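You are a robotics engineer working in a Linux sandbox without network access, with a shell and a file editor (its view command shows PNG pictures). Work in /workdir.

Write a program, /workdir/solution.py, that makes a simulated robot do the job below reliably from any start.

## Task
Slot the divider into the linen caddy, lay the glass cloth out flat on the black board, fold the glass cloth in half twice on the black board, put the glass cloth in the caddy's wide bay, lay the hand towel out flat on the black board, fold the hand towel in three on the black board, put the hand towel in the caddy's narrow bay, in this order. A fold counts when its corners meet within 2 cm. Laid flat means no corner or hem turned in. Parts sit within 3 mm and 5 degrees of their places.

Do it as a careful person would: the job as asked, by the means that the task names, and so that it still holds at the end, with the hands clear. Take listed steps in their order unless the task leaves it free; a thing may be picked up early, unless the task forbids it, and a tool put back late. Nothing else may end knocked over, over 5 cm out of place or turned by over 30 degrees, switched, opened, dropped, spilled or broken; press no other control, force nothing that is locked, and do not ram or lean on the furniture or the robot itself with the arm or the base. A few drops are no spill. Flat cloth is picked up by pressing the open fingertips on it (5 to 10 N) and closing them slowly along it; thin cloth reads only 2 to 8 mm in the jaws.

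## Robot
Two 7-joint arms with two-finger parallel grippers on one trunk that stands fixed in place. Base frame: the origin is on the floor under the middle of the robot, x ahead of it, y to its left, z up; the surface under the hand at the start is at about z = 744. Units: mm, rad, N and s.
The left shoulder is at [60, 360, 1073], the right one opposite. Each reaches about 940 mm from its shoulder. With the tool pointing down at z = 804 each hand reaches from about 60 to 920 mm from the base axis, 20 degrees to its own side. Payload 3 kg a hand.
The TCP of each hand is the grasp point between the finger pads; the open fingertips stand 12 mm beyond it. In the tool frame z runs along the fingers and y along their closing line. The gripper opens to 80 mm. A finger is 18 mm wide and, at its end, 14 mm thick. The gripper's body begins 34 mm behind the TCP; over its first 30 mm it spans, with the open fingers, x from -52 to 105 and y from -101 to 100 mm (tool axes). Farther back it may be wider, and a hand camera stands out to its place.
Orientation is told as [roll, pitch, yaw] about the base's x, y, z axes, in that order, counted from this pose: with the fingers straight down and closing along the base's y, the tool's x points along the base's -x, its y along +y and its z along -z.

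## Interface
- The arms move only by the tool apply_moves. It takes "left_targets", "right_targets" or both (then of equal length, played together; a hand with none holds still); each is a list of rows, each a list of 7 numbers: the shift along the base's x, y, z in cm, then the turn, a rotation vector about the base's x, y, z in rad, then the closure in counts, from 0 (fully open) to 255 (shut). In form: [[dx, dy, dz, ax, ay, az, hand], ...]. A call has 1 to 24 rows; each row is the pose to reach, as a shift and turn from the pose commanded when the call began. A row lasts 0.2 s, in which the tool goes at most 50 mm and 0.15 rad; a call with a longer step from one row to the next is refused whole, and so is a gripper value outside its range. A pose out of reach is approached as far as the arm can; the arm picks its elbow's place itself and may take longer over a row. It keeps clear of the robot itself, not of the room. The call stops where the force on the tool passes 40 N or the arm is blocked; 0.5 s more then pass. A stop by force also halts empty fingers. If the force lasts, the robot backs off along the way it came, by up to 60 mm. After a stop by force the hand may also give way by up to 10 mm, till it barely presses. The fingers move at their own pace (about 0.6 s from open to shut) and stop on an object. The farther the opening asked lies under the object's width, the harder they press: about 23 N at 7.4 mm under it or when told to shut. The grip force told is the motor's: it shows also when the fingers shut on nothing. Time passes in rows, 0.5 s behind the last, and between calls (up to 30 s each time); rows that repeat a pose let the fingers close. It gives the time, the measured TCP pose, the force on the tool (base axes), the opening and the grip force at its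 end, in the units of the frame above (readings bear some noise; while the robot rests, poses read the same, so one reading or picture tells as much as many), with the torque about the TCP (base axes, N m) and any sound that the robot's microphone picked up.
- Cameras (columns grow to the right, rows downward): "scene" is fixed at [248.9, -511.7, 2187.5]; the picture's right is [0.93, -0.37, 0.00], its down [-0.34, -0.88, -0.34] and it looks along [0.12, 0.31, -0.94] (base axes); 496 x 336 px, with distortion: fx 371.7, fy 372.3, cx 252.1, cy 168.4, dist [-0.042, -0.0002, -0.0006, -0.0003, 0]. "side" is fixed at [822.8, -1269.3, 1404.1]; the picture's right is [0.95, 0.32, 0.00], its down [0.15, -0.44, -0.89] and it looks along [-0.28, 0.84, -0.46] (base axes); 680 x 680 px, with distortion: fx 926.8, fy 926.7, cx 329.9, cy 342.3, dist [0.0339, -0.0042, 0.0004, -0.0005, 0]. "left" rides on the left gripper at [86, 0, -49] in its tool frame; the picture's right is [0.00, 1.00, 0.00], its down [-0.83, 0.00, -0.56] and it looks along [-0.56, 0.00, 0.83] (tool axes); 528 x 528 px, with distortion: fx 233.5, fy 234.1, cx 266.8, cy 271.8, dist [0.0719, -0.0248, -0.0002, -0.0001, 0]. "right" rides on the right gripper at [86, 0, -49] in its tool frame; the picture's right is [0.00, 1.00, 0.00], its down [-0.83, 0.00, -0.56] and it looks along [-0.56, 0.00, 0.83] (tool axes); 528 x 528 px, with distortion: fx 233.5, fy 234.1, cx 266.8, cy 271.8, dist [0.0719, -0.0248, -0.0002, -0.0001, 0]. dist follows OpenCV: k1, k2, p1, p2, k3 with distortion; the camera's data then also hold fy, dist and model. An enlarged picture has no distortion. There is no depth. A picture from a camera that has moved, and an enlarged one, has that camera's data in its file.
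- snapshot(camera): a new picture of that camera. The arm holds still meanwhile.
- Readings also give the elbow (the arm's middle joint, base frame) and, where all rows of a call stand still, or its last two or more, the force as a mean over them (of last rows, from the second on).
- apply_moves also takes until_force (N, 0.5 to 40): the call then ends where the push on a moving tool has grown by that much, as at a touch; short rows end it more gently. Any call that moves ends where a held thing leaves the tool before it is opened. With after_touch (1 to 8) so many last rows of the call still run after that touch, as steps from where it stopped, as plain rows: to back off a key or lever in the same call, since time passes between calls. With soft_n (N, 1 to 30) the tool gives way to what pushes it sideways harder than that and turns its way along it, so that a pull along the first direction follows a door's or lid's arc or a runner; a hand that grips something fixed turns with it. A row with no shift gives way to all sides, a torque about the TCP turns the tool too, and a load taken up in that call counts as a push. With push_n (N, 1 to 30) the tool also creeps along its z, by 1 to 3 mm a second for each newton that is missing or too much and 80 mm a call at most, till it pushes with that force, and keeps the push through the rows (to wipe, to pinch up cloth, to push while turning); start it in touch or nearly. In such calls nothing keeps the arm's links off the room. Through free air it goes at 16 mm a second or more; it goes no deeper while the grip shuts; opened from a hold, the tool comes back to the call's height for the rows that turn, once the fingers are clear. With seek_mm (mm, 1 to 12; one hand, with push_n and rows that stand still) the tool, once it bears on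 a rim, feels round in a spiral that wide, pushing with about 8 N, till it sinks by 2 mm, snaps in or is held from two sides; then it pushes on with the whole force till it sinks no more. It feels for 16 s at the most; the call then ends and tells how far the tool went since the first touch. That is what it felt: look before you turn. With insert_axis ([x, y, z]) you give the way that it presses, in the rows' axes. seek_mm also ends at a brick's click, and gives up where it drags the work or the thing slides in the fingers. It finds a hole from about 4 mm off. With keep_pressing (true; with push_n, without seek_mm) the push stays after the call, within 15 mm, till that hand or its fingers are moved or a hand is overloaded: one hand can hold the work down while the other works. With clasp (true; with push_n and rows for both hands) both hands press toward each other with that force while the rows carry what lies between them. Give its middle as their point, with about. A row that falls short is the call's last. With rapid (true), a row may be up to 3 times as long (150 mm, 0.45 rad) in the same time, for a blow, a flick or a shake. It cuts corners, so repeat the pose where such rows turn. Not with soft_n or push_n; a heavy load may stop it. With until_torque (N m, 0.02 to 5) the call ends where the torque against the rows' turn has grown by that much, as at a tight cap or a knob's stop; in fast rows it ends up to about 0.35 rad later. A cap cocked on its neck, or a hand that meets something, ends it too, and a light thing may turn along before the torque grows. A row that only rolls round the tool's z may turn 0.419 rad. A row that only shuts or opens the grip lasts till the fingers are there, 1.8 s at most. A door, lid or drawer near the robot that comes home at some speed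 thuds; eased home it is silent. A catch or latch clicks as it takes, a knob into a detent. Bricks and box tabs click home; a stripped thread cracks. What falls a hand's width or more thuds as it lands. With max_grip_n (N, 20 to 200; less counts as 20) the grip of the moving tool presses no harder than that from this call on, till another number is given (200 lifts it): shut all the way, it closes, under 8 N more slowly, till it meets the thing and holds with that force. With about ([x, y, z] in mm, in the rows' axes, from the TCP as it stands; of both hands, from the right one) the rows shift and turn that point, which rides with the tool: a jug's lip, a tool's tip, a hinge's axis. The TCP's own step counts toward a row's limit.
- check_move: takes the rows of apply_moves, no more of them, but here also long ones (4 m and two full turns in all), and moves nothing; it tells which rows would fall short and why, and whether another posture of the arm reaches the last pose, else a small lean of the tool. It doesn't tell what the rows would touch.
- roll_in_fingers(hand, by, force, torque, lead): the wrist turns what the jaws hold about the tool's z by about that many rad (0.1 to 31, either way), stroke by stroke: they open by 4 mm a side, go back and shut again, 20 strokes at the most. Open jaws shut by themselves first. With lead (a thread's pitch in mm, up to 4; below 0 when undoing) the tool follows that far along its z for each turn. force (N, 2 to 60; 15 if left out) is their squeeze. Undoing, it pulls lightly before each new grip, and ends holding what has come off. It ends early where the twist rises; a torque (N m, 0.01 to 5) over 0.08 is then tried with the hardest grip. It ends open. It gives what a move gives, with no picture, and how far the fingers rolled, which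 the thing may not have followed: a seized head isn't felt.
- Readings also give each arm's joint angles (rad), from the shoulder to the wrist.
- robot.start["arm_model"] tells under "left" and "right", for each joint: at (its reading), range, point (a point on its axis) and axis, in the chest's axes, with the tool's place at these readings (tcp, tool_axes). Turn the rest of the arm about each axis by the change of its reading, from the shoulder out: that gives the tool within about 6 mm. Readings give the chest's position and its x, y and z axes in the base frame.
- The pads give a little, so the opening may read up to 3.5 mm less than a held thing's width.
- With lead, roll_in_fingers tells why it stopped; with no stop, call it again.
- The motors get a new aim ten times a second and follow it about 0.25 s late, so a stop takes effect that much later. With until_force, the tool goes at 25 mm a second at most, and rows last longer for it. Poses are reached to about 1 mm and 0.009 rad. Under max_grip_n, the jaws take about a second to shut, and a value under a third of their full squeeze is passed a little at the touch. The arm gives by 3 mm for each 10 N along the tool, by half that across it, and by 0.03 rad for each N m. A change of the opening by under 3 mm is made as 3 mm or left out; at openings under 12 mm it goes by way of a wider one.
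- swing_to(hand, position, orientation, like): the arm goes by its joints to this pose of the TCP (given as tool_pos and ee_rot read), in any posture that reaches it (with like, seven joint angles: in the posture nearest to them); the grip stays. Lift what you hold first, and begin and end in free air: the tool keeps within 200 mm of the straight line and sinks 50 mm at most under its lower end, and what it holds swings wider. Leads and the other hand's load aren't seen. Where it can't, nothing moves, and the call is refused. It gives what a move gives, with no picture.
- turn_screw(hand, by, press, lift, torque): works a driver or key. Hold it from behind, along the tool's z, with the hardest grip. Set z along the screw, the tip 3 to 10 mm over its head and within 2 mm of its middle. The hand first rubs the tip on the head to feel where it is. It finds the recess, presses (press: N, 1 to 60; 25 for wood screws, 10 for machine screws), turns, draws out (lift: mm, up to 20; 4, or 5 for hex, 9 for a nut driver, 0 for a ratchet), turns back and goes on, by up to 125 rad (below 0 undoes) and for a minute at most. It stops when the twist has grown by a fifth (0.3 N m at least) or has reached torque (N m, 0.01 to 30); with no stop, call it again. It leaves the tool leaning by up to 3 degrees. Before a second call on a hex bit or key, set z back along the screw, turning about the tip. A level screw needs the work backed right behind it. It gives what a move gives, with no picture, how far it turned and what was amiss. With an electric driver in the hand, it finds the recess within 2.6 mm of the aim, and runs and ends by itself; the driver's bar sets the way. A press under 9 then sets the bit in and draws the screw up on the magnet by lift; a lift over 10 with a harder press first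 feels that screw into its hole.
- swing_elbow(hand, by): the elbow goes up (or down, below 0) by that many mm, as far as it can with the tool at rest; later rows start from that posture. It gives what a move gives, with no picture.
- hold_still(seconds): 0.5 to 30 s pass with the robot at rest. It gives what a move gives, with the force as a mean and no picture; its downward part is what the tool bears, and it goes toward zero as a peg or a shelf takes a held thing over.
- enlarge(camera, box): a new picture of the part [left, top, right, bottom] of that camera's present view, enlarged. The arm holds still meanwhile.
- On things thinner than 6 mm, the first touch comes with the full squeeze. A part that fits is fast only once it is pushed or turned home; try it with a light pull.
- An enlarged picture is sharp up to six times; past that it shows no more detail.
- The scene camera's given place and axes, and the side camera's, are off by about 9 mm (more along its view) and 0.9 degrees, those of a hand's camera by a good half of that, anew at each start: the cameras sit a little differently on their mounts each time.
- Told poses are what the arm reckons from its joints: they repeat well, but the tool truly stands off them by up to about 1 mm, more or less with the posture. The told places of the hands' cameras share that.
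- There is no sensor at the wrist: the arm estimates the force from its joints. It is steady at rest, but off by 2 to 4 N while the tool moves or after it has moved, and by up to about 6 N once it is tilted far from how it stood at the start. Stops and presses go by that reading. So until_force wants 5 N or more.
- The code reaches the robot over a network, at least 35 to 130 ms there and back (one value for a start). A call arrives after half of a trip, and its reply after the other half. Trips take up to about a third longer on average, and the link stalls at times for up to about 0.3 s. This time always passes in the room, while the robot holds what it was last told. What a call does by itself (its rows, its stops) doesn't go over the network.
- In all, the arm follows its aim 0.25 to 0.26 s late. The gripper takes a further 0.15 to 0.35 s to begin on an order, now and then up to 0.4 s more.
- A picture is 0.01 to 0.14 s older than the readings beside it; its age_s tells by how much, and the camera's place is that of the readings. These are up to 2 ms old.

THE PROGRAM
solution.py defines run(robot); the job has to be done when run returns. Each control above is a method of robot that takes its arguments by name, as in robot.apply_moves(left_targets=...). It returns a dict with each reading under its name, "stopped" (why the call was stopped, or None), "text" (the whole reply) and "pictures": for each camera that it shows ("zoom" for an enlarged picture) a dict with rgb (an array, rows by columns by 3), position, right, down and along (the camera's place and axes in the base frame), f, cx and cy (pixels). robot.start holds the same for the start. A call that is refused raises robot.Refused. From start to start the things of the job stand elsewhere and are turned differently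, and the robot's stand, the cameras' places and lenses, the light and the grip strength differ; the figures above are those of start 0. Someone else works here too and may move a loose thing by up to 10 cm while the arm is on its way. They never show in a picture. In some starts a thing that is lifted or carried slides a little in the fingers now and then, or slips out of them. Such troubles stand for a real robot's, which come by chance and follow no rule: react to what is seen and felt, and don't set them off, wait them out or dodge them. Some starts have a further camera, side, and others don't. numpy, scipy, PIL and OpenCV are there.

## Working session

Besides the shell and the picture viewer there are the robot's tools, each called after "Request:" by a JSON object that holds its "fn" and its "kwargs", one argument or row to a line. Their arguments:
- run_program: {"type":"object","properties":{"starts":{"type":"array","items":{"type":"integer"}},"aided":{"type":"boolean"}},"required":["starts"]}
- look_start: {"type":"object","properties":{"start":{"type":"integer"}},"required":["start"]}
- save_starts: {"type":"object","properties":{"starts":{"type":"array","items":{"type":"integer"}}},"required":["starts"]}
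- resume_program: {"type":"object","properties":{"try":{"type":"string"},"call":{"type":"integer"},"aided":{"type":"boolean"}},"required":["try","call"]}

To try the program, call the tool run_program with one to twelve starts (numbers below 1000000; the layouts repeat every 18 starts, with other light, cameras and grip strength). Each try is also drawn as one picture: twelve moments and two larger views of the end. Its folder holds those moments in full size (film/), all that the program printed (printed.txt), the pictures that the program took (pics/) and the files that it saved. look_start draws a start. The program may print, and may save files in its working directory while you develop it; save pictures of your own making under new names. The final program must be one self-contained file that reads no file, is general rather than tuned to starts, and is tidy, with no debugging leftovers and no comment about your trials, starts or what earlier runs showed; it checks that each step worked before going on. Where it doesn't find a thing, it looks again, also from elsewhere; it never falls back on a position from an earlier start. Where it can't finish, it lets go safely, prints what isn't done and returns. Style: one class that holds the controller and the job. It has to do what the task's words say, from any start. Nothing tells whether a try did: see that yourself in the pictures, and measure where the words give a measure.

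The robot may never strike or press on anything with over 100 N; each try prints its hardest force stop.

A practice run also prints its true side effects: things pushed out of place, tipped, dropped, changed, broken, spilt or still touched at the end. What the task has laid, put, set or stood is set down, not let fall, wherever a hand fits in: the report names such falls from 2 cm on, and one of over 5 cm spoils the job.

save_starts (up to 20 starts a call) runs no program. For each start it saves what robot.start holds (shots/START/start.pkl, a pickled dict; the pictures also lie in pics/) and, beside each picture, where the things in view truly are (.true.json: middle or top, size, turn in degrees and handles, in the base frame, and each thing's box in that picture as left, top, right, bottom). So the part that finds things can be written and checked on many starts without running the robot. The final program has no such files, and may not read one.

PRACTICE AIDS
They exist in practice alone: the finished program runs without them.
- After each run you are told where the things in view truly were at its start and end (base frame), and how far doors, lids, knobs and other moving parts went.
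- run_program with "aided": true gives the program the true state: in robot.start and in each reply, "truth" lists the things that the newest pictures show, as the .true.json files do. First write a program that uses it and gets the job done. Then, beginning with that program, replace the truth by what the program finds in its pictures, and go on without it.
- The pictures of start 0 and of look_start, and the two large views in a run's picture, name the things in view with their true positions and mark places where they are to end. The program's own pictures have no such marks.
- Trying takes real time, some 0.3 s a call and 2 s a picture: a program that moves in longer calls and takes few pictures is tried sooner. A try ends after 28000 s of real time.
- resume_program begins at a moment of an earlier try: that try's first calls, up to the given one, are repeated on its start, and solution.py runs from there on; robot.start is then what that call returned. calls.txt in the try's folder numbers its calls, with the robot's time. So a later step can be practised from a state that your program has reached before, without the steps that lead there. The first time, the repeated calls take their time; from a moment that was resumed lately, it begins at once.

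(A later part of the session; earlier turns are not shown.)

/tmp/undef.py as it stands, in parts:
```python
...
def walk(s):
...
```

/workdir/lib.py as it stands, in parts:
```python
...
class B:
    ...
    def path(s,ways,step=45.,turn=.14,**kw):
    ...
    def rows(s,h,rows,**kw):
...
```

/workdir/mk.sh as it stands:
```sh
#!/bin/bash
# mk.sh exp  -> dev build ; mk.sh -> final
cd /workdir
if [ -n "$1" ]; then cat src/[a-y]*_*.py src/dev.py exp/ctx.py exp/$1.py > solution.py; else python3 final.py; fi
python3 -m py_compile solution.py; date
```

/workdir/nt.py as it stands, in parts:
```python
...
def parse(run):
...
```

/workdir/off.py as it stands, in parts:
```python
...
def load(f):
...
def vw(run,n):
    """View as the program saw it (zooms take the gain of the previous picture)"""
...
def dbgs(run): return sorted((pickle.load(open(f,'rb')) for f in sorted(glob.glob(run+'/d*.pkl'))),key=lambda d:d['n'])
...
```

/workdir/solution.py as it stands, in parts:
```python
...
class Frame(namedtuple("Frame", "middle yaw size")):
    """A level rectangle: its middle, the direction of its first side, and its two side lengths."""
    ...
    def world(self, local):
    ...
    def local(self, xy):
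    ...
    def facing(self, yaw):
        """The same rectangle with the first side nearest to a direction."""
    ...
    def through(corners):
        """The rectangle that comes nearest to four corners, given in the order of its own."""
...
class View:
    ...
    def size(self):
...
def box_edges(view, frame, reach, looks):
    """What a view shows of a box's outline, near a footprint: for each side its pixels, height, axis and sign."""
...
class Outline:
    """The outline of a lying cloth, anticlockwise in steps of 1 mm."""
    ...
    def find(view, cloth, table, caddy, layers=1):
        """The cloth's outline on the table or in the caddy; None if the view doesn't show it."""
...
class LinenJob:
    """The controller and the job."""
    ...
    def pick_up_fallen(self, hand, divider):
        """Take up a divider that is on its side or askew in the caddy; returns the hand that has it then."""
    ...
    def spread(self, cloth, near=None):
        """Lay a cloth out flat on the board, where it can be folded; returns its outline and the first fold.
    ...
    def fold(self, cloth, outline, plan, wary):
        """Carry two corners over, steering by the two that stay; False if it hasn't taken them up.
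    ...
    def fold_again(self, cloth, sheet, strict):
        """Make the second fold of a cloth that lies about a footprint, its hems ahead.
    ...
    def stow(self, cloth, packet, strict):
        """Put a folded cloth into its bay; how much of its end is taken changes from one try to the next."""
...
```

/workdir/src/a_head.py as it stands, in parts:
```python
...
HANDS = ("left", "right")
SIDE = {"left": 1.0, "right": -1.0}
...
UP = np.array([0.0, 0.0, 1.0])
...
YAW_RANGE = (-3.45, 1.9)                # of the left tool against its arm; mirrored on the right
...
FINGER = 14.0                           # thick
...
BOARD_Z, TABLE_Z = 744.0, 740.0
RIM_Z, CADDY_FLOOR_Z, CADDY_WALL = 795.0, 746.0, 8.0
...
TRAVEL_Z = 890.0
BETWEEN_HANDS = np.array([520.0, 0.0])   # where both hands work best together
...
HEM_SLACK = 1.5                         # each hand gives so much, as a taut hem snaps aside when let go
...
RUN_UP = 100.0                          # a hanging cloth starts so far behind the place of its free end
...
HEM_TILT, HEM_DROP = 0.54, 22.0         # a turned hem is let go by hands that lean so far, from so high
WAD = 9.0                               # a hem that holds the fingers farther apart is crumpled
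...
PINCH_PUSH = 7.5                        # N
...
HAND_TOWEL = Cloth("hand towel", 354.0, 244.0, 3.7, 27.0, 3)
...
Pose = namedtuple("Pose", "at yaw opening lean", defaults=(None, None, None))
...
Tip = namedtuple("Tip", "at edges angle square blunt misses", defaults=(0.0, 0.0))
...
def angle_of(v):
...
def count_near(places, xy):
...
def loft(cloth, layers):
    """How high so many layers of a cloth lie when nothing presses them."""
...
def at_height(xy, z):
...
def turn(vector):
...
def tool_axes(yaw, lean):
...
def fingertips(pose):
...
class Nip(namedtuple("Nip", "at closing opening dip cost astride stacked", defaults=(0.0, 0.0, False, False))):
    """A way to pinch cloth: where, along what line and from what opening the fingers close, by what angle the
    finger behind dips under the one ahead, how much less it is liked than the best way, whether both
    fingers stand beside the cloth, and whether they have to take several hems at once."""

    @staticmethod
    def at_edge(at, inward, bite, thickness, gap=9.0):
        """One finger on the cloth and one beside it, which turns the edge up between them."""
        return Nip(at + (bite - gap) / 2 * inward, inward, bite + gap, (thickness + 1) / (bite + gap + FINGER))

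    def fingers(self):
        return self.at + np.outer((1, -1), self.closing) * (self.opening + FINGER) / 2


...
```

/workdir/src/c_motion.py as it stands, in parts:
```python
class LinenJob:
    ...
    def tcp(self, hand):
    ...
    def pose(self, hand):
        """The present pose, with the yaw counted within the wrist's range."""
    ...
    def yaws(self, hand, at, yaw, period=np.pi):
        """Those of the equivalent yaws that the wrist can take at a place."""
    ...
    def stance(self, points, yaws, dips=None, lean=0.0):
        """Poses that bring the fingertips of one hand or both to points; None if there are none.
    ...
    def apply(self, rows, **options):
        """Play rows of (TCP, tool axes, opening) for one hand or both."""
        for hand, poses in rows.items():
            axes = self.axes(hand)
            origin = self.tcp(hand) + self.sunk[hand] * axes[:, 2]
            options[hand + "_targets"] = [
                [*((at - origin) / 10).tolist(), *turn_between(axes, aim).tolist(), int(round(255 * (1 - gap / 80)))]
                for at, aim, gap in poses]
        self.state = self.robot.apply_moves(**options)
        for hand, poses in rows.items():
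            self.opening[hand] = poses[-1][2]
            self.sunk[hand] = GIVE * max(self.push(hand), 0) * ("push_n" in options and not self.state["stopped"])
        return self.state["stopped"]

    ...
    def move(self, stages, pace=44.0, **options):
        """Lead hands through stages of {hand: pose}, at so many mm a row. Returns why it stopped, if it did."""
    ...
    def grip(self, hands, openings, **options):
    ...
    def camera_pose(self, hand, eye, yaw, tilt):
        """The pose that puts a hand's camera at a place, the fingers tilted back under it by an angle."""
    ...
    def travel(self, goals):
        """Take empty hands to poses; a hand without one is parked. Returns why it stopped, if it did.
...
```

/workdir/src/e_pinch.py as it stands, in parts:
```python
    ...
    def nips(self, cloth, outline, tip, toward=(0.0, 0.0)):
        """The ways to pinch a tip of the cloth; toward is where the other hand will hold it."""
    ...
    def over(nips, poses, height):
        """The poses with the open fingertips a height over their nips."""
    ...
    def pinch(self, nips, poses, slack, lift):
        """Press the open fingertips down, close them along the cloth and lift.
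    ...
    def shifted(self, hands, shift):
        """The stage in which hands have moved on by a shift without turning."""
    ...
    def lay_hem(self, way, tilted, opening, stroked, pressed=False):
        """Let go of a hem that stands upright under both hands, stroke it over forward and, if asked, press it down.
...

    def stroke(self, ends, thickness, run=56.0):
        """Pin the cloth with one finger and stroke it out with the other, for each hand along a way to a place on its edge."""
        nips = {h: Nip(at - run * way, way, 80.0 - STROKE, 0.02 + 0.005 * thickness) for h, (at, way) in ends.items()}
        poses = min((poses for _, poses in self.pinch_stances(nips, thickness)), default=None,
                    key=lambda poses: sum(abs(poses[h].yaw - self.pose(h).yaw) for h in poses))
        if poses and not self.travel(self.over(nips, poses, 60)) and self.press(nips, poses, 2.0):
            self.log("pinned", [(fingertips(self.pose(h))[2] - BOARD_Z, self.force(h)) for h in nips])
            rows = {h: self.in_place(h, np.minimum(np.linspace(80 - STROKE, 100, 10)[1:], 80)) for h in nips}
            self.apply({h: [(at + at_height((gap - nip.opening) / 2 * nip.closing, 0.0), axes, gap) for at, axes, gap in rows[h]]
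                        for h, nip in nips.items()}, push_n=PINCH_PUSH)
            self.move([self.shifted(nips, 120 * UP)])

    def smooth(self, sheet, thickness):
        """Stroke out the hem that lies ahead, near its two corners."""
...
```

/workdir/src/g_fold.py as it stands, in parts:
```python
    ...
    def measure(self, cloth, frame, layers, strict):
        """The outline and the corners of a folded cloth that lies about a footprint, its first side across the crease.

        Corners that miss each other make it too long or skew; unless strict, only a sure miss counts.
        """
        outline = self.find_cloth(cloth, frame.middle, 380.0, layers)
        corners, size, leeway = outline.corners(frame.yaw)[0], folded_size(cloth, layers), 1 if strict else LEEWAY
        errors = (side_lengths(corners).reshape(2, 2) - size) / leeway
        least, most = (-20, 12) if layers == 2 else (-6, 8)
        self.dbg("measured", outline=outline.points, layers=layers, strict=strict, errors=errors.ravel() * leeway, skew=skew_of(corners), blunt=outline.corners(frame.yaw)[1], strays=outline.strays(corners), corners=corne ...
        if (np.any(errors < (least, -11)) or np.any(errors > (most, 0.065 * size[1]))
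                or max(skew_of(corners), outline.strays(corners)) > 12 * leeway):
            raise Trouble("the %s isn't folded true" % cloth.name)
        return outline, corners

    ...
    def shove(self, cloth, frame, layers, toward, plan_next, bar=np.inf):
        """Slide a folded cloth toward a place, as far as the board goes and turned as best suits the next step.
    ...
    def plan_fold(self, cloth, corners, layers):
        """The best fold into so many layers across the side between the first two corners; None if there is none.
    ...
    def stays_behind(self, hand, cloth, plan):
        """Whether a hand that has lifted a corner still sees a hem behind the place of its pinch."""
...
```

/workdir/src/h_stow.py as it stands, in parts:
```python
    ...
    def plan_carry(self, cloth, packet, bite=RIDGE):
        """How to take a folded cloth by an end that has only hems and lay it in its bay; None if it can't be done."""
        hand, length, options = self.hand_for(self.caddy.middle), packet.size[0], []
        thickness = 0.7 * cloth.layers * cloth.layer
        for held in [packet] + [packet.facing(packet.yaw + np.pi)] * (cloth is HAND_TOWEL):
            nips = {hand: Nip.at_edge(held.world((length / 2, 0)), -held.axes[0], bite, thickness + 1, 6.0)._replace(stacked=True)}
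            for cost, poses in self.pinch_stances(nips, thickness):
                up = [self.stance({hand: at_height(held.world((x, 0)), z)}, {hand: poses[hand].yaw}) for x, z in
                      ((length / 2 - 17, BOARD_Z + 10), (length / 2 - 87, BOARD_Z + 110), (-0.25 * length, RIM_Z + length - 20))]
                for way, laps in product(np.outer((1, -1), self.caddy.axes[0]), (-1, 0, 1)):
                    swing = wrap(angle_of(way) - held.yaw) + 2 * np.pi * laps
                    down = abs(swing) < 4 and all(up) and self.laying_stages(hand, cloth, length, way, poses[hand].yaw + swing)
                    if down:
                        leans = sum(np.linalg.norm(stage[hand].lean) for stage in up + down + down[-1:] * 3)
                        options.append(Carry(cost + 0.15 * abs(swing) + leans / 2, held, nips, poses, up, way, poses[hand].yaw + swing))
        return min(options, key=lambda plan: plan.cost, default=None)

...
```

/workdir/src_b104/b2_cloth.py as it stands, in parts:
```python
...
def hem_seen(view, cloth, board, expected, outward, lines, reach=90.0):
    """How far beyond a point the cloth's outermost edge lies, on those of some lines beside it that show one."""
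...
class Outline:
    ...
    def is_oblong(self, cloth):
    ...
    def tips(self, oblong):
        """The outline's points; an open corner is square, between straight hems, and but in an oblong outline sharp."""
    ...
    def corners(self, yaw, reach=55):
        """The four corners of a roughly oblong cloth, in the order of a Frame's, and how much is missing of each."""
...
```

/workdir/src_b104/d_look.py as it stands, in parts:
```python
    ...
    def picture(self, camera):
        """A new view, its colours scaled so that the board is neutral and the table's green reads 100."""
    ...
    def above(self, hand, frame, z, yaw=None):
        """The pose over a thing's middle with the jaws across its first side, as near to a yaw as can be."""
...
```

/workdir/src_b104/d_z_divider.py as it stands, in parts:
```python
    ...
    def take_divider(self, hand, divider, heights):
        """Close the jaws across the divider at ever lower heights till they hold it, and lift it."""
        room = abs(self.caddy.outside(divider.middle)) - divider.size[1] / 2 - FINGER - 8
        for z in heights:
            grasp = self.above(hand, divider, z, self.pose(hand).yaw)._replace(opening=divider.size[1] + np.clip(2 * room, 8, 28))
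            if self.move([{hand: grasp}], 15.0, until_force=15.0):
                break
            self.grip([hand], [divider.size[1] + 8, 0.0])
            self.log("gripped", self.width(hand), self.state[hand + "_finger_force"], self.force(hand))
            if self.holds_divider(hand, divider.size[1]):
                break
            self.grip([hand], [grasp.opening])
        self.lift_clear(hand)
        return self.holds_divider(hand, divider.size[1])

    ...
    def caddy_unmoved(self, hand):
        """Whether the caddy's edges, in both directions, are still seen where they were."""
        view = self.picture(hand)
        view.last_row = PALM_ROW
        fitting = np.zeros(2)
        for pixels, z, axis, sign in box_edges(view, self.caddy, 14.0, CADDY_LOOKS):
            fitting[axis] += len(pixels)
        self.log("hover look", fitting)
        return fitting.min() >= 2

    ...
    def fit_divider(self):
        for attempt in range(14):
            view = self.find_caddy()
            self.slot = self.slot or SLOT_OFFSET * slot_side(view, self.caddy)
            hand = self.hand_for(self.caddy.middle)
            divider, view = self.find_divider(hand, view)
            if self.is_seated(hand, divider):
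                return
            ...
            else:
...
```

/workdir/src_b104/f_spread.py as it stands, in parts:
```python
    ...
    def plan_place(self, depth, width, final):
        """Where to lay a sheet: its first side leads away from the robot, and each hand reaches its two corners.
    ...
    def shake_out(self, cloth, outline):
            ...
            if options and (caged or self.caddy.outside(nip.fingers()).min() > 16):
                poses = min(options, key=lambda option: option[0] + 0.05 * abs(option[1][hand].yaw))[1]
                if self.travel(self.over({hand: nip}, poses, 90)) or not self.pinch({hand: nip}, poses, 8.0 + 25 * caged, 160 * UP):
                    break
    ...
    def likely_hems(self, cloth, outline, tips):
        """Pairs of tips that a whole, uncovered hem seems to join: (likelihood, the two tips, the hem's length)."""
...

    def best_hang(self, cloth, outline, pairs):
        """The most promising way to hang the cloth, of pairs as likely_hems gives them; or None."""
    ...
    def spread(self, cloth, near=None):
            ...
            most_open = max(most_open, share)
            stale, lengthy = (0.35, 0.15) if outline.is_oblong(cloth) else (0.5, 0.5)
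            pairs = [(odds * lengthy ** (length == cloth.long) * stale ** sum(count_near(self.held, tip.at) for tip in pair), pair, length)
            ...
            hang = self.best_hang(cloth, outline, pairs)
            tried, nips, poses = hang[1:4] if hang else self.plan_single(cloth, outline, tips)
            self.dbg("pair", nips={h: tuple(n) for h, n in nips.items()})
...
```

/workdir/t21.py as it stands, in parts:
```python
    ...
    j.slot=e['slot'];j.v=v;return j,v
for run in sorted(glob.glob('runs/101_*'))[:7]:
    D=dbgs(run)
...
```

```bash
cd /workdir && cat > /tmp/loc.py <<'EOF'
import ast,sys
t=ast.parse(open(sys.argv[1]).read())
for f in ast.walk(t):
    if isinstance(f,ast.FunctionDef):
        st={n.id for n in ast.walk(f) if isinstance(n,ast.Name) and isinstance(n.ctx,ast.Store)}|{a.arg for a in f.args.args}
        ld={n.id for n in ast.walk(f) if isinstance(n,ast.Name) and isinstance(n.ctx,ast.Load)}
        if st-ld-{'_','self'}: print(f.name,f.lineno,st-ld-{'_','self'})
EOF
python3 /tmp/loc.py solution.py; grep -n "lay_hem(\|self.stroke(\|def raised\|self.raised" solution.py; awk 'length>128{print FNR": "$0}' solution.py
```

```text
camera_pose 933 {'hand'}
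caddy_unmoved 1227 {'z', 'sign'}
fit_divider 1271 {'attempt'}
1421:    def raised(poses, opening):
1425:    def lay_hem(self, way, tilted, opening, stroked, pressed=False):
1433:            return self.raised(poses or self.shifted(HANDS, 0.0), opening - 2 * FINGER)
1458:        self.stroke({h: (at, sheet.axes[0]) for h, at in zip(HANDS, places)}, thickness)
1679:            self.lay_hem(way, (12.0, 4.0), 19.0, (33.0, 12.0))
1699:            self.stroke({min(HANDS, key=lambda h: self.strain(h, corners[k] - 30 * way)): (corners[k], way)}, cloth.layer, 64.0)
669:                 tips[-1] = Tip(apex, edges, angle, 0.8 - blunt / 50, max(np.linalg.norm(self.points - apex, axis=1).min() - 3, 0))
924:         return [(self.tcp(hand) + self.sunk[hand] * self.axes(hand)[:, 2], turn(lean) @ self.axes(hand), gap) for gap in openings]
1168:             grasp = self.above(hand, divider, z, self.pose(hand).yaw)._replace(opening=divider.size[1] + np.clip(2 * room, 8, 28))
1206:         self.move([{giver: Pose(at_height(self.tcp(giver), TRAVEL_Z))}, {giver: pose(giver, 0, tilt=0.0)}, {giver: pose(giver, 0)}])
1404:             self.move([{h: p._replace(at=p.at + at_height(-4 * nips[h].closing * (nips[h].dip > 0), 5)) for h, p in poses.items()}], 24.0)
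1423:         return {h: p._replace(at=p.at + abs(tool_axes(p.yaw, p.lean)[2, 1]) * (opening / 2 + FINGER) * UP) for h, p in poses.items()}
1450:             self.apply({h: [(at + at_height((gap - nip.opening) / 2 * nip.closing, 0.0), axes, gap) for at, axes, gap in rows[h]]
1469:                     options.append((cost + 2 * np.linalg.norm(end[hand].lean) + 0.05 * abs(end[hand].yaw), hand, nips, poses, end))
1511:             rim = np.concatenate([corners + share * (np.roll(corners, 1, axis=1) - corners) for share in np.arange(4) / 4], axis=1)
1519:                 cost += 30 * abs(turned - 0.05) + 3 * np.maximum(np.abs(self.board.local(corners[:, ::3])[..., 1]) - 175, 0).sum(axis=1)
1576:                 if self.travel(self.over({hand: nip}, poses, 90)) or not self.pinch({hand: nip}, poses, 8.0 + 25 * caged, 160 * UP):
1604:         return self.stance(points, {h: yaws[h] + SIDE[h] * (np.clip(twists[h], YAW_RANGE[0] + 0.05, YAW_RANGE[1] - 0.05) - twists[h])
1726:                     places[length] = self.plan_place(cloth.long if length == cloth.short else cloth.short, min(length, cloth.long + 50),
1763:             pairs = [(odds * lengthy ** (length == cloth.long) * stale ** sum(count_near(self.held, tip.at) for tip in pair), pair, length)
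1766:                 ends = sorted(combinations(tips, 2), key=lambda p: -np.linalg.norm(p[0].at - p[1].at) - 25 * (p[0].square + p[1].square))
1830:         path = ((rise - 10, rise - 30), (rise - 20, rise - 34), (0.6 * rise - pull, 0.6 * rise), (0.36 * rise - pull, 0.36 * rise),
1852:             lifts = [(0.24 * length, 0.56 * length), (0.24 * length, length + 5), (shift - RUN_UP, length + 14), (shift - RUN_UP + 20, length - 3),
1855:         nips = {h: Nip.at_edge(near[h] - SIDE[h] * insets[h] * across, inward, bite, held * cloth.layer, 7.0)._replace(stacked=held > 1)
1858:         goals = {h: at_height(nips[h].at + runs[h] * way - SIDE[h] * HEM_SLACK * across, BOARD_Z + 0.6 * loft(cloth, layers)) for h in HANDS}
1862:             up = len(stages) == 6 and [self.stance({h: at_height(nips[h].at + ahead * inward, BOARD_Z + height) for h in HANDS}, arch.yaws)
1888:         hem = hem_seen(self.picture(hand), cloth, self.board, at_height(nip.at, BOARD_Z), -nip.closing, np.outer(np.arange(14.0, 44.0), inward), 50.0)
1896:         if all(map(self.holds, HANDS)) and max(map(self.width, HANDS)) < WAD and not any(self.stays_behind(h, cloth, plan) for h in plan.loose):
1945:         self.smooth(plan.after._replace(middle=hem - plan.after.size[0] / 2 * way, yaw=angle_of(way)), plan.layers * cloth.layer)
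1959:             lying, bar = Frame.through(corners), plan.cost - (2.0 if attempt or cloth is HAND_TOWEL else 0.1) if plan else np.inf
1960:             goal = self.shove(cloth, lying, 2, BETWEEN_HANDS, lambda frame: self.plan_fold(cloth, frame.corners(), cloth.layers), bar)
1984:         path = (foot, drop + 90), (foot, drop + 12), (foot + 55, drop - 22), (end - 20, low + 50), (end, low + 30), (end - 14, low)
1993:             nips = {hand: Nip.at_edge(held.world((length / 2, 0)), -held.axes[0], bite, thickness + 1, 6.0)._replace(stacked=True)}
1996:                       ((length / 2 - 17, BOARD_Z + 10), (length / 2 - 87, BOARD_Z + 110), (-0.25 * length, RIM_Z + length - 20))]
2002:                         options.append(Carry(cost + 0.15 * abs(swing) + leans / 2, held, nips, poses, up, way, poses[hand].yaw + swing))
2020:         stages = [{hand: pose._replace(at=pose.at - 0.5 * UP, opening=min(width + gap, 80.0))} for gap in np.linspace(10, RIDGE, 7)]
```

```bash
cd /workdir && grep -n "camera_pose\|def lay_hem\|TIME_LIMIT =\|HEM_FLAP =" src/*.py && diff -rq src src_b104; cp solution.py /tmp/solution_pre_tidy.py
```

```text
src/a_head.py:65:HEM_FLAP = {2: 5.0, 3: 0.0, 4: 26.0}    # so much of a fold's hem is doubled over in the fingers, by its layers
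src/a_head.py:74:TIME_LIMIT = 2500.0                     # s; no cloth is shaken out after this
src/c_motion.py:231:    def camera_pose(self, hand, eye, yaw, tilt):
src/d_look.py:29:                    pose = self.camera_pose(hand, at_height(eye, BOARD_Z + height), yaw, tilt - 0.8 * np.arctan(aside))
src/e_pinch.py:139:    def lay_hem(self, way, tilted, opening, stroked, pressed=False):
Files src/a_head.py and src_b104/a_head.py differ
Files src/c_motion.py and src_b104/c_motion.py differ
Files src/e_pinch.py and src_b104/e_pinch.py differ
Files src/g_fold.py and src_b104/g_fold.py differ
Files src/h_stow.py and src_b104/h_stow.py differ
Files src/i_job.py and src_b104/i_job.py differ
```

```bash
cd /workdir && cat > /tmp/p.py <<'EOF'
import sys
sys.path.insert(0,'/workdir'); from sub import *
sub('src/a_head.py','TIME_LIMIT = 2500.0','TIME_LIMIT = 2200.0')
f='src/c_motion.py'
sub(f,'    def camera_pose(self, hand, eye, yaw, tilt):','    @staticmethod\n    def camera_pose(eye, yaw, tilt):')
sub('src/d_look.py','self.camera_pose(hand, ','self.camera_pose(')
sub(f,'''        return [(self.tcp(hand) + self.sunk[hand] * self.axes(hand)[:, 2], turn(lean) @ self.axes(hand), gap) for gap in openings]''',
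'''        axes = self.axes(hand)
        return [(self.tcp(hand) + self.sunk[hand] * axes[:, 2], turn(lean) @ axes, gap) for gap in openings]''')
sub('src/b2_cloth.py','''                tips[-1] = Tip(apex, edges, angle, 0.8 - blunt / 50, max(np.linalg.norm(self.points - apex, axis=1).min() - 3, 0))''',
'''                missing = np.linalg.norm(self.points - apex, axis=1).min()
                tips[-1] = Tip(apex, edges, angle, 0.8 - blunt / 50, max(missing - 3, 0))''')
f='src/d_z_divider.py'
sub(f,'''        for z in heights:
            grasp = self.above(hand, divider, z, self.pose(hand).yaw)._replace(opening=divider.size[1] + np.clip(2 * room, 8, 28))''',
'''        opening = divider.size[1] + np.clip(2 * room, 8, 28)
        for z in heights:
            grasp = self.above(hand, divider, z, self.pose(hand).yaw)._replace(opening=opening)''')
sub(f,'self.grip([hand], [grasp.opening])','self.grip([hand], [opening])')
sub(f,'''        self.move([{giver: Pose(at_height(self.tcp(giver), TRAVEL_Z))}, {giver: pose(giver, 0, tilt=0.0)}, {giver: pose(giver, 0)}])''',
'''        clear = Pose(at_height(self.tcp(giver), TRAVEL_Z))
        self.move([{giver: goal} for goal in (clear, pose(giver, 0, tilt=0.0), pose(giver, 0))])''')
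sub(f,'for pixels, z, axis, sign in box_edges(view, self.caddy','for pixels, _, axis, _ in box_edges(view, self.caddy')
sub(f,'for attempt in range(14):','for _ in range(14):')
f='src/e_pinch.py'
sub(f,'''            self.move([{h: p._replace(at=p.at + at_height(-4 * nips[h].closing * (nips[h].dip > 0), 5)) for h, p in poses.items()}], 24.0)''',
'''            shifts = {h: at_height(-4 * nip.closing * (nip.dip > 0), 5) for h, nip in nips.items()}
            self.move([{h: p._replace(at=p.at + shifts[h]) for h, p in poses.items()}], 24.0)''')
s=open(f).read()
a=s.index('    @staticmethod\n    def raised');b=s.index('    def stroke(')
s=s[:a]+'''    def lay_hem(self, way):
        """Let go of a hem that stands upright under both hands, and stroke it over forward.

        A leaning hand is raised so that its lower finger keeps off the board.
        """
        def stage(ahead, down):
            poses = self.stance({h: fingertips(pose) + at_height(ahead * way, -down) for h, pose in start.items()},
                                {h: pose.yaw for h, pose in start.items()}) or self.shifted(HANDS, 0.0)
            return {h: p._replace(at=p.at + abs(tool_axes(p.yaw, p.lean)[2, 1]) * opening / 2 * UP) for h, p in poses.items()}

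        start, opening = {h: self.pose(h) for h in HANDS}, 19.0
        self.move([stage(12.0, 4.0)], 12.0)
        self.grip(HANDS, [opening])
        self.move([stage(33.0, 12.0)], 12.0)
        self.move([self.shifted(HANDS, height * UP) for height in (28, 110)])

'''+s[b:]
open(f,'w').write(s)
sub('src/f_spread.py','self.lay_hem(way, (12.0, 4.0), 19.0, (33.0, 12.0))','self.lay_hem(way)')
sub(f,'''            self.apply({h: [(at + at_height((gap - nip.opening) / 2 * nip.closing, 0.0), axes, gap) for at, axes, gap in rows[h]]
                        for h, nip in nips.items()}, push_n=PINCH_PUSH)''',
'''            self.apply({h: [(at + at_height((gap - nip.opening) / 2 * nip.closing, 0.0), axes, gap)
                            for at, axes, gap in rows[h]] for h, nip in nips.items()}, push_n=PINCH_PUSH)''')
sub(f,'''                    options.append((cost + 2 * np.linalg.norm(end[hand].lean) + 0.05 * abs(end[hand].yaw), hand, nips, poses, end))''',
'''                    cost += 2 * np.linalg.norm(end[hand].lean) + 0.05 * abs(end[hand].yaw)
                    options.append((cost, hand, nips, poses, end))''')
f='src/f_spread.py'
sub(f,'''            rim = np.concatenate([corners + share * (np.roll(corners, 1, axis=1) - corners) for share in np.arange(4) / 4], axis=1)''',
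'''            sides = np.roll(corners, 1, axis=1) - corners
            rim = np.concatenate([corners + share * sides for share in np.arange(4) / 4], axis=1)''')
sub(f,'''                cost += 30 * abs(turned - 0.05) + 3 * np.maximum(np.abs(self.board.local(corners[:, ::3])[..., 1]) - 175, 0).sum(axis=1)''',
'''                cost += 3 * np.maximum(np.abs(self.board.local(corners[:, ::3])[..., 1]) - 175, 0).sum(axis=1)
                cost += 30 * abs(turned - 0.05)''')
sub(f,'''                poses = min(options, key=lambda option: option[0] + 0.05 * abs(option[1][hand].yaw))[1]
                if self.travel(self.over({hand: nip}, poses, 90)) or not self.pinch({hand: nip}, poses, 8.0 + 25 * caged, 160 * UP):''',
'''                nips, poses = {hand: nip}, min(options, key=lambda option: option[0] + 0.05 * abs(option[1][hand].yaw))[1]
                if self.travel(self.over(nips, poses, 90)) or not self.pinch(nips, poses, 8.0 + 25 * caged, 160 * UP):''')
sub(f,'''        return self.stance(points, {h: yaws[h] + SIDE[h] * (np.clip(twists[h], YAW_RANGE[0] + 0.05, YAW_RANGE[1] - 0.05) - twists[h])
                                    for h in points})''',
'''        excess = {h: twist - np.clip(twist, YAW_RANGE[0] + 0.05, YAW_RANGE[1] - 0.05) for h, twist in twists.items()}
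        return self.stance(points, {h: yaws[h] - SIDE[h] * excess[h] for h in points})''')
sub(f,'''                    places[length] = self.plan_place(cloth.long if length == cloth.short else cloth.short, min(length, cloth.long + 50),
                                                     length == cloth.short)''',
'''                    final = length == cloth.short
                    places[length] = self.plan_place(cloth.long if final else cloth.short, min(length, cloth.long + 50), final)''')
s=open(f).read()
a=s.index('            stale, lengthy = ');b=s.index('            tried, nips, poses = hang')
s=s[:a]+'            hang = self.best_hang(cloth, outline, self.pairs_to_hang(cloth, outline, tips, stalled > 1, trailed))\n'+s[b:]
s=s.replace('''    def best_hang(self''','''    def pairs_to_hang(self, cloth, outline, tips, stalled, trailed):
        """The likely hems, those last held and the long ones less so; of a cloth just drawn out, also its two ends."""
        stale, lengthy = (0.35, 0.15) if outline.is_oblong(cloth) else (0.5, 0.5)
        if not stalled:
            for odds, pair, length in self.likely_hems(cloth, outline, tips):
                held = sum(count_near(self.held, tip.at) for tip in pair)
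                yield odds * lengthy ** (length == cloth.long) * stale ** held, pair, length
        if trailed:
            ends = sorted(combinations(tips, 2),
                          key=lambda pair: -np.linalg.norm(pair[0].at - pair[1].at) - 25 * (pair[0].square + pair[1].square))
            for odds, pair in zip((0.2, 0.12), ends):
                yield odds, pair, np.hypot(cloth.long, cloth.short)

    def best_hang(self''')
open(f,'w').write(s)
f='src/g_fold.py'
sub(f,'''(0.6 * rise - pull, 0.6 * rise), (0.36 * rise - pull, 0.36 * rise),
                (HEM_DROP''','''(0.6 * rise - pull, 0.6 * rise),
                (0.36 * rise - pull, 0.36 * rise), (HEM_DROP''')
sub(f,''' (shift - RUN_UP + 20, length - 3),
                     (shift + 93''','''
                     (shift - RUN_UP + 20, length - 3), (shift + 93''')
sub(f,'''        nips = {h: Nip.at_edge(near[h] - SIDE[h] * insets[h] * across, inward, bite, held * cloth.layer, 7.0)._replace(stacked=held > 1)
                for h in HANDS}''','''        nips = {h: Nip.at_edge(near[h] - SIDE[h] * insets[h] * across, inward, bite, held * cloth.layer, 7.0, held > 1)
                for h in HANDS}''')
sub('src/a_head.py','def at_edge(at, inward, bite, thickness, gap=9.0):','def at_edge(at, inward, bite, thickness, gap=9.0, stacked=False):')
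sub('src/a_head.py','(thickness + 1) / (bite + gap + FINGER))','(thickness + 1) / (bite + gap + FINGER), stacked=stacked)')
sub(f,'''        goals = {h: at_height(nips[h].at + runs[h] * way - SIDE[h] * HEM_SLACK * across, BOARD_Z + 0.6 * loft(cloth, layers)) for h in HANDS}''',
'''        goals = {h: at_height(nips[h].at + runs[h] * way - SIDE[h] * HEM_SLACK * across, BOARD_Z + 0.6 * loft(cloth, layers))
                 for h in HANDS}
        climb = [{h: at_height(nips[h].at + ahead * inward, BOARD_Z + height) for h in HANDS}
                 for ahead, height in [(34.0, 48.0)] + lifts]''')
sub(f,'''[self.stance({h: at_height(nips[h].at + ahead * inward, BOARD_Z + height) for h in HANDS}, arch.yaws)
                                       for ahead, height in [(34.0, 48.0)] + lifts]''','[self.stance(points, arch.yaws) for points in climb]')
sub(f,'''        hem = hem_seen(self.picture(hand), cloth, self.board, at_height(nip.at, BOARD_Z), -nip.closing, np.outer(np.arange(14.0, 44.0), inward), 50.0)''',
'''        lines = np.outer(np.arange(14.0, 44.0), inward)
        hem = hem_seen(self.picture(hand), cloth, self.board, at_height(nip.at, BOARD_Z), -nip.closing, lines, 50.0)''')
sub(f,'''        if all(map(self.holds, HANDS)) and max(map(self.width, HANDS)) < WAD and not any(self.stays_behind(h, cloth, plan) for h in plan.loose):''',
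'''        if (all(map(self.holds, HANDS)) and max(map(self.width, HANDS)) < WAD
                and not any(self.stays_behind(h, cloth, plan) for h in plan.loose)):''')
sub(f,'''        self.smooth(plan.after._replace(middle=hem - plan.after.size[0] / 2 * way, yaw=angle_of(way)), plan.layers * cloth.layer)''',
'''        self.smooth(Frame(hem - plan.after.size[0] / 2 * way, angle_of(way), plan.after.size), plan.layers * cloth.layer)''')
sub(f,'''            lying, bar = Frame.through(corners), plan.cost - (2.0 if attempt or cloth is HAND_TOWEL else 0.1) if plan else np.inf
            goal = self.shove(cloth, lying, 2, BETWEEN_HANDS, lambda frame: self.plan_fold(cloth, frame.corners(), cloth.layers), bar)''',
'''            lying, gain = Frame.through(corners), 2.0 if attempt or cloth is HAND_TOWEL else 0.1
            goal = self.shove(cloth, lying, 2, BETWEEN_HANDS, lambda frame: self.plan_fold(cloth, frame.corners(), cloth.layers),
                              plan.cost - gain if plan else np.inf)''')
f='src/h_stow.py'
sub(f,'''        path = (foot, drop + 90), (foot, drop + 12), (foot + 55, drop - 22), (end - 20, low + 50), (end, low + 30), (end - 14, low)''',
'''        path = ((foot, drop + 90), (foot, drop + 12), (foot + 55, drop - 22),
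                (end - 20, low + 50), (end, low + 30), (end - 14, low))''')
sub(f,'thickness + 1, 6.0)._replace(stacked=True)}','thickness + 1, 6.0, stacked=True)}')
sub(f,'''                up = [self.stance({hand: at_height(held.world((x, 0)), z)}, {hand: poses[hand].yaw}) for x, z in
                      ((length / 2 - 17, BOARD_Z + 10), (length / 2 - 87, BOARD_Z + 110), (-0.25 * length, RIM_Z + length - 20))]''',
'''                yaw = poses[hand].yaw
                up = [self.stance({hand: at_height(held.world((x, 0)), z)}, {hand: yaw}) for x, z in climb]''')
sub(f,'''        for held in [packet] +''','''        climb = (length / 2 - 17, BOARD_Z + 10), (length / 2 - 87, BOARD_Z + 110), (-0.25 * length, RIM_Z + length - 20)
        for held in [packet] +''')
sub(f,'poses[hand].yaw + swing','yaw + swing',0)
sub(f,'''opening=min(width + gap, 80.0))} for gap in''','''opening=min(width + gap, 80.0))}
                  for gap in''')
EOF
python3 /tmp/p.py && ./mk.sh && python3 /tmp/undef.py solution.py; python3 /tmp/loc.py solution.py; awk 'length>129{print FNR": "length}' solution.py; cat off.py | head -30; cat t23.py | head -40
```

```text
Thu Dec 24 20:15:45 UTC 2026
self.?  {'yaw', 'closing', 'goals', 'at', '_replace'}
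unused set()
import glob,pickle,os,sys,time
import numpy as np,cv2
from mont import *
np.set_printoptions(precision=2,suppress=True,linewidth=200)
for f in sorted(glob.glob('/workdir/src/[a-y]*_*.py')): pass
_src=''.join(open(f).read() for f in sorted(glob.glob('/workdir/src/[a-y]*_*.py')))
open('/tmp/core_src.py','w').write(_src)
exec(compile(_src,'/tmp/core_src.py','exec'))
def load(f):
    d=pickle.load(open(f,'rb'));d['pic']['rgb']=np.ascontiguousarray(cv2.imdecode(d['pic']['rgb'],1)[:,:,::-1]);d['file']=f;return d
def loadrun(r): return [load(f) for f in sorted(glob.glob(r+'/p*.pkl'))]
def vw(run,n):
    """View as the program saw it (zooms take the gain of the previous picture)"""
    d=load(run+'/p%04d.pkl'%n);e=d['extra'];c=d['cam'];v=View(d['pic'],e['mount'].get(c),e['tint'].get(c,1.))
    if d['pic']['f']>245 and c in HANDS:
        for m in range(n-1,n-4,-1):
            if os.path.exists(run+'/p%04d.pkl'%m): v.gain=vw(run,m)[0].gain;break
    else:
        rgb=v.rgb;top=is_green(cv2.blur(rgb,(5,5)))&prism_mask(v,Frame(*e['table']),TABLE_Z,TABLE_Z)
        if top.sum()>200:v.gain=v.gain*100/np.percentile(rgb[top][:,1],60)
    return v,d
def dbgs(run): return sorted((pickle.load(open(f,'rb')) for f in sorted(glob.glob(run+'/d*.pkl'))),key=lambda d:d['n'])
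def sheet(tiles,n):
    tiles=tiles+[tiles[0]*0]*(-len(tiles)%n);cv2.imwrite('/workdir/view/a.png',np.vstack([np.hstack(tiles[i:i+n]) for i in range(0,len(tiles),n)]))
from off import *
import copy
class Mock:
    class Refused(Exception):pass
    def __init__(s):
        s.start=pickle.load(open(sorted(glob.glob('shots/0/start.pkl'))[0],'rb'));s.st={k:v for k,v in s.start.items()};s.st['stopped']=None;s.st['text']='';s.n=0
    def apply_moves(s,**k):
        st=dict(s.st);s.n+=1
        for h in HANDS:
            r=k.get(h+'_targets')
            if r:
                assert len(r)<=24
                a=np.array([[0]*7]+r);lim=3 if k.get('rapid') else 1
                assert np.linalg.norm(np.diff(a[:,:3],axis=0),axis=1).max()<=5*lim,a
                st[h+'_tool_pos']=np.array(st[h+'_tool_pos'])+10*a[-1,:3]
                st[h+'_ee_rot']=(Rotation.from_rotvec(a[-1,3:6])*Rotation.from_euler('xyz',st[h+'_ee_rot'])).as_euler('xyz')
                st[h+'_width']=max(80*(1-a[-1,6]/255),4);st[h+'_force']=[0,0,7.5*('push_n' in k)]
                st['time_s']+=.2*len(r)/len([x for x in k if 'targets' in x])
        s.st=st;return st
    def swing_to(s,**k): return s.st
class J(LinenJob):
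    def log(s,*a): pass
    def dbg(s,t,**k): print('dbg',t,{a:b for a,b in k.items() if a not in('outline','corners')})
    def untwist(s):pass
    def picture(s,c): return s.v
def job(run,n):
    v,d=vw(run,n);j=J(Mock());e=d['extra']
    for k in('board','caddy','table'): setattr(j,k,Frame(*e[k]))
    j.slot=e['slot'];j.v=v;return j,v
for run,n in(('103_start110',479),('103_start129',257),('103_start115',630),('102_start114',184),('103_start142',335),('103_start136',426),('102_start109',173),('102_start122',130)):
    j,v=job('runs/'+run,n);cl=GLASS_CLOTH;o=Outline.find(v,cl,j.table,j.caddy);c,b,f=j.flatness(cl,o);print(run,b,f)
    j.dbg=lambda *a,**k:print('   ironed',j.robot.n,j.tcp('left').round(),j.tcp('right').round())
    j.stroke_corners(cl,c,b+10);j.dbg=lambda *a,**k:0
    t=time.time();p=j.plan_fold(cl,np.roll(c,np.argmax(side_lengths(c)),axis=0),2);print('  plan',p.cost,p.near['left']);j.missed+=p.near.values()
    p=j.plan_fold(cl,np.roll(c,np.argmax(side_lengths(c)),axis=0),2);print('  plan',p.cost,p.near['left'],time.time()-t)
    t=time.time();print('  ',j.plan_place(309,477,False),time.time()-t)
    for yaw in(0,np.pi):
        bay=j.bay(cl).facing(yaw)
        for y in(-56,0,56):
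            n=j.robot.n;j.stroke({'right':(bay.world((104,y)),bay.axes[0])},4.,72.);print(j.robot.n-n,end=' ')
```

```bash
cd /workdir && cat > t24.py <<'EOF'
import sys,glob,pickle,importlib.util,numpy as np,time
import off
from scipy.spatial.transform import Rotation
def mod(p,n):
    s=importlib.util.spec_from_file_location(n,p);m=importlib.util.module_from_spec(s);s.loader.exec_module(m);return m
A,B=mod('/tmp/solution_pre_tidy.py','a'),mod('solution.py','b')
class Done(Exception):pass
class Mock:
    class Refused(Exception):pass
    def __init__(s,w=4):
        s.w=w;s.start=pickle.load(open('shots/0/start.pkl','rb'));s.st=dict(s.start);s.st['stopped']=None;s.st['text']='';s.rec=[]
    def apply_moves(s,**k):
        st=dict(s.st)
        for h in A.HANDS:
            r=k.get(h+'_targets')
            if r:
                s.rec+=r;a=np.array([[0]*7]+r)
                st[h+'_tool_pos']=np.array(st[h+'_tool_pos'])+10*a[-1,:3]
                st[h+'_ee_rot']=(Rotation.from_rotvec(a[-1,3:6])*Rotation.from_euler('xyz',st[h+'_ee_rot'])).as_euler('xyz')
                st[h+'_width']=max(80*(1-a[-1,6]/255),s.w);st[h+'_force']=[0,0,7.5*('push_n' in k)]
        s.st=st;return st
def job(M,run,n,cl,L,w=4):
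    v,d=off.vw(run,n);j=M.LinenJob(Mock(w));e=d['extra']
    for k in('board','caddy','table'): setattr(j,k,M.Frame(*e[k]))
    j.slot=e['slot'];j.picture=lambda c:v;j.untwist=lambda:0;j.find_caddy=lambda:v
    cl=getattr(M,cl);o=M.Outline.find(v,cl,j.table,j.caddy,L);cnt=[0]
    def fc(*a):
        cnt[0]+=1
        if cnt[0]>2: raise Done
        return o
    j.find_cloth=fc;return j,o,cl
def both(tag,run,n,cl,L,fn,w=4):
    out=[]
    for M in(A,B):
        j,o,c=job(M,run,n,cl,L,w);why=''
        try: fn(M,j,o,c)
        except (Done,M.Trouble) as t: why=str(t)
        out.append(np.array(j.robot.rec))
    print(tag,run,n,len(out[0]),len(out[1]),out[0].shape==out[1].shape and (np.abs(out[0]-out[1]).max() if len(out[0]) else 0),why,flush=True)
def sp(M,j,o,c):
    o,p=j.spread(c);j.fold(c,o,p,False)
runs=sorted(glob.glob('runs/101_*'))[int(sys.argv[1]):6:2]
for run in runs:
    D=off.dbgs(run);nm=lambda d:'GLASS_CLOTH' if 'glass' in d['truth']['name'] else 'HAND_TOWEL'
    for d in [x for x in D if x['tag']=='look'][:7]: both('spread',run,d['n'],nm(d),1,sp)
    for d in [x for x in D if x['tag']=='measured'][:3]:
        L=d['layers'];C=np.array(d['corners'])
        if L==2: both('fold',run,d['n'],nm(d),L,lambda M,j,o,c:j.fold_again(c,M.Frame.through(C),False))
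        else: both('stow',run,d['n'],nm(d),L,lambda M,j,o,c:j.stow(c,M.Frame.through(C).facing(M.Frame.through(C).yaw+np.pi/2),False),12)
both('div',run,d['n'],nm(d),1,lambda M,j,o,c:(j.pick_up_fallen('right',M.Frame(np.array([500.,-50]),.3,np.array([288.,52])))),52)
EOF
(timeout 170 python3 t24.py 0 > /tmp/o0 2>&1 &) ; timeout 170 python3 t24.py 1 > /tmp/o1 2>&1; cat /tmp/o0 /tmp/o1
```

```text
spread runs/101_start100 51 212 212 0.0 
spread runs/101_start100 64 174 174 0.0 
spread runs/101_start100 92 276 276 0.0 
spread runs/101_start100 110 356 356 0.0 
spread runs/101_start100 128 225 225 0.0 
spread runs/101_start100 155 209 209 0.0 
spread runs/101_start100 249 207 207 0.0 
fold runs/101_start100 185 54 54 0.0 
fold runs/101_start100 193 0 0 0 the glass cloth isn't folded true
fold runs/101_start100 208 0 0 0 the glass cloth isn't folded true
spread runs/101_start102 48 294 294 0.0 
spread runs/101_start102 67 304 304 0.0 
spread runs/101_start102 86 246 246 0.0 
spread runs/101_start102 102 252 252 0.0 
spread runs/101_start102 117 230 230 0.0 
spread runs/101_start102 135 368 368 0.0 
spread runs/101_start102 151 213 213 0.0 
fold runs/101_start102 198 34 34 0.0 the glass cloth isn't folded true
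fold runs/101_start102 209 122 122 0.0 
fold runs/101_start102 224 122 122 0.0 
spread runs/101_start104 79 188 188 0.0 
spread runs/101_start104 96 254 254 0.0 
spread runs/101_start104 114 268 268 0.0 
spread runs/101_start104 132 199 199 0.0 
spread runs/101_start104 145 248 248 0.0 
spread runs/101_start104 164 248 248 0.0 
spread runs/101_start104 178 276 276 0.0 
fold runs/101_start104 275 32 32 0.0 the glass cloth isn't folded true
fold runs/101_start104 287 124 124 0.0 
fold runs/101_start104 305 124 124 0.0 
div runs/101_start104 305 73 73 0.0 
spread runs/101_start101 50 292 292 0.0 
spread runs/101_start101 66 272 272 0.0 
spread runs/101_start101 82 268 268 0.0 
spread runs/101_start101 99 206 206 0.0 
spread runs/101_start101 112 201 201 0.0 
spread runs/101_start101 128 196 196 0.0 
spread runs/101_start101 140 250 250 0.0 
fold runs/101_start101 407 33 33 0.0 the glass cloth isn't folded true
fold runs/101_start101 415 122 122 0.0 
stow runs/101_start101 449 104 104 0.0 the glass cloth doesn't lie in its bay
spread runs/101_start105 48 204 204 0.0 
spread runs/101_start105 61 250 250 0.0 
spread runs/101_start105 79 280 280 0.0 
spread runs/101_start105 99 211 211 0.0 
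spread runs/101_start105 111 248 248 0.0 
spread runs/101_start105 128 276 276 0.0 
spread runs/101_start105 148 262 262 0.0 
fold runs/101_start105 527 36 36 0.0 the glass cloth isn't folded true
fold runs/101_start105 540 120 120 0.0 
stow runs/101_start105 575 101 101 0.0 the glass cloth doesn't lie in its bay
div runs/101_start105 575 73 73 0.0 
```

```bash
cd /workdir && rm -rf src_b105 && cp -r src src_b105 && ./mk.sh && cp solution.py /tmp/final_105.py && tail -5 solution.py
```

```text
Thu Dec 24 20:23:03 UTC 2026
            self.travel({})


def run(robot):
    LinenJob(robot).work()
```

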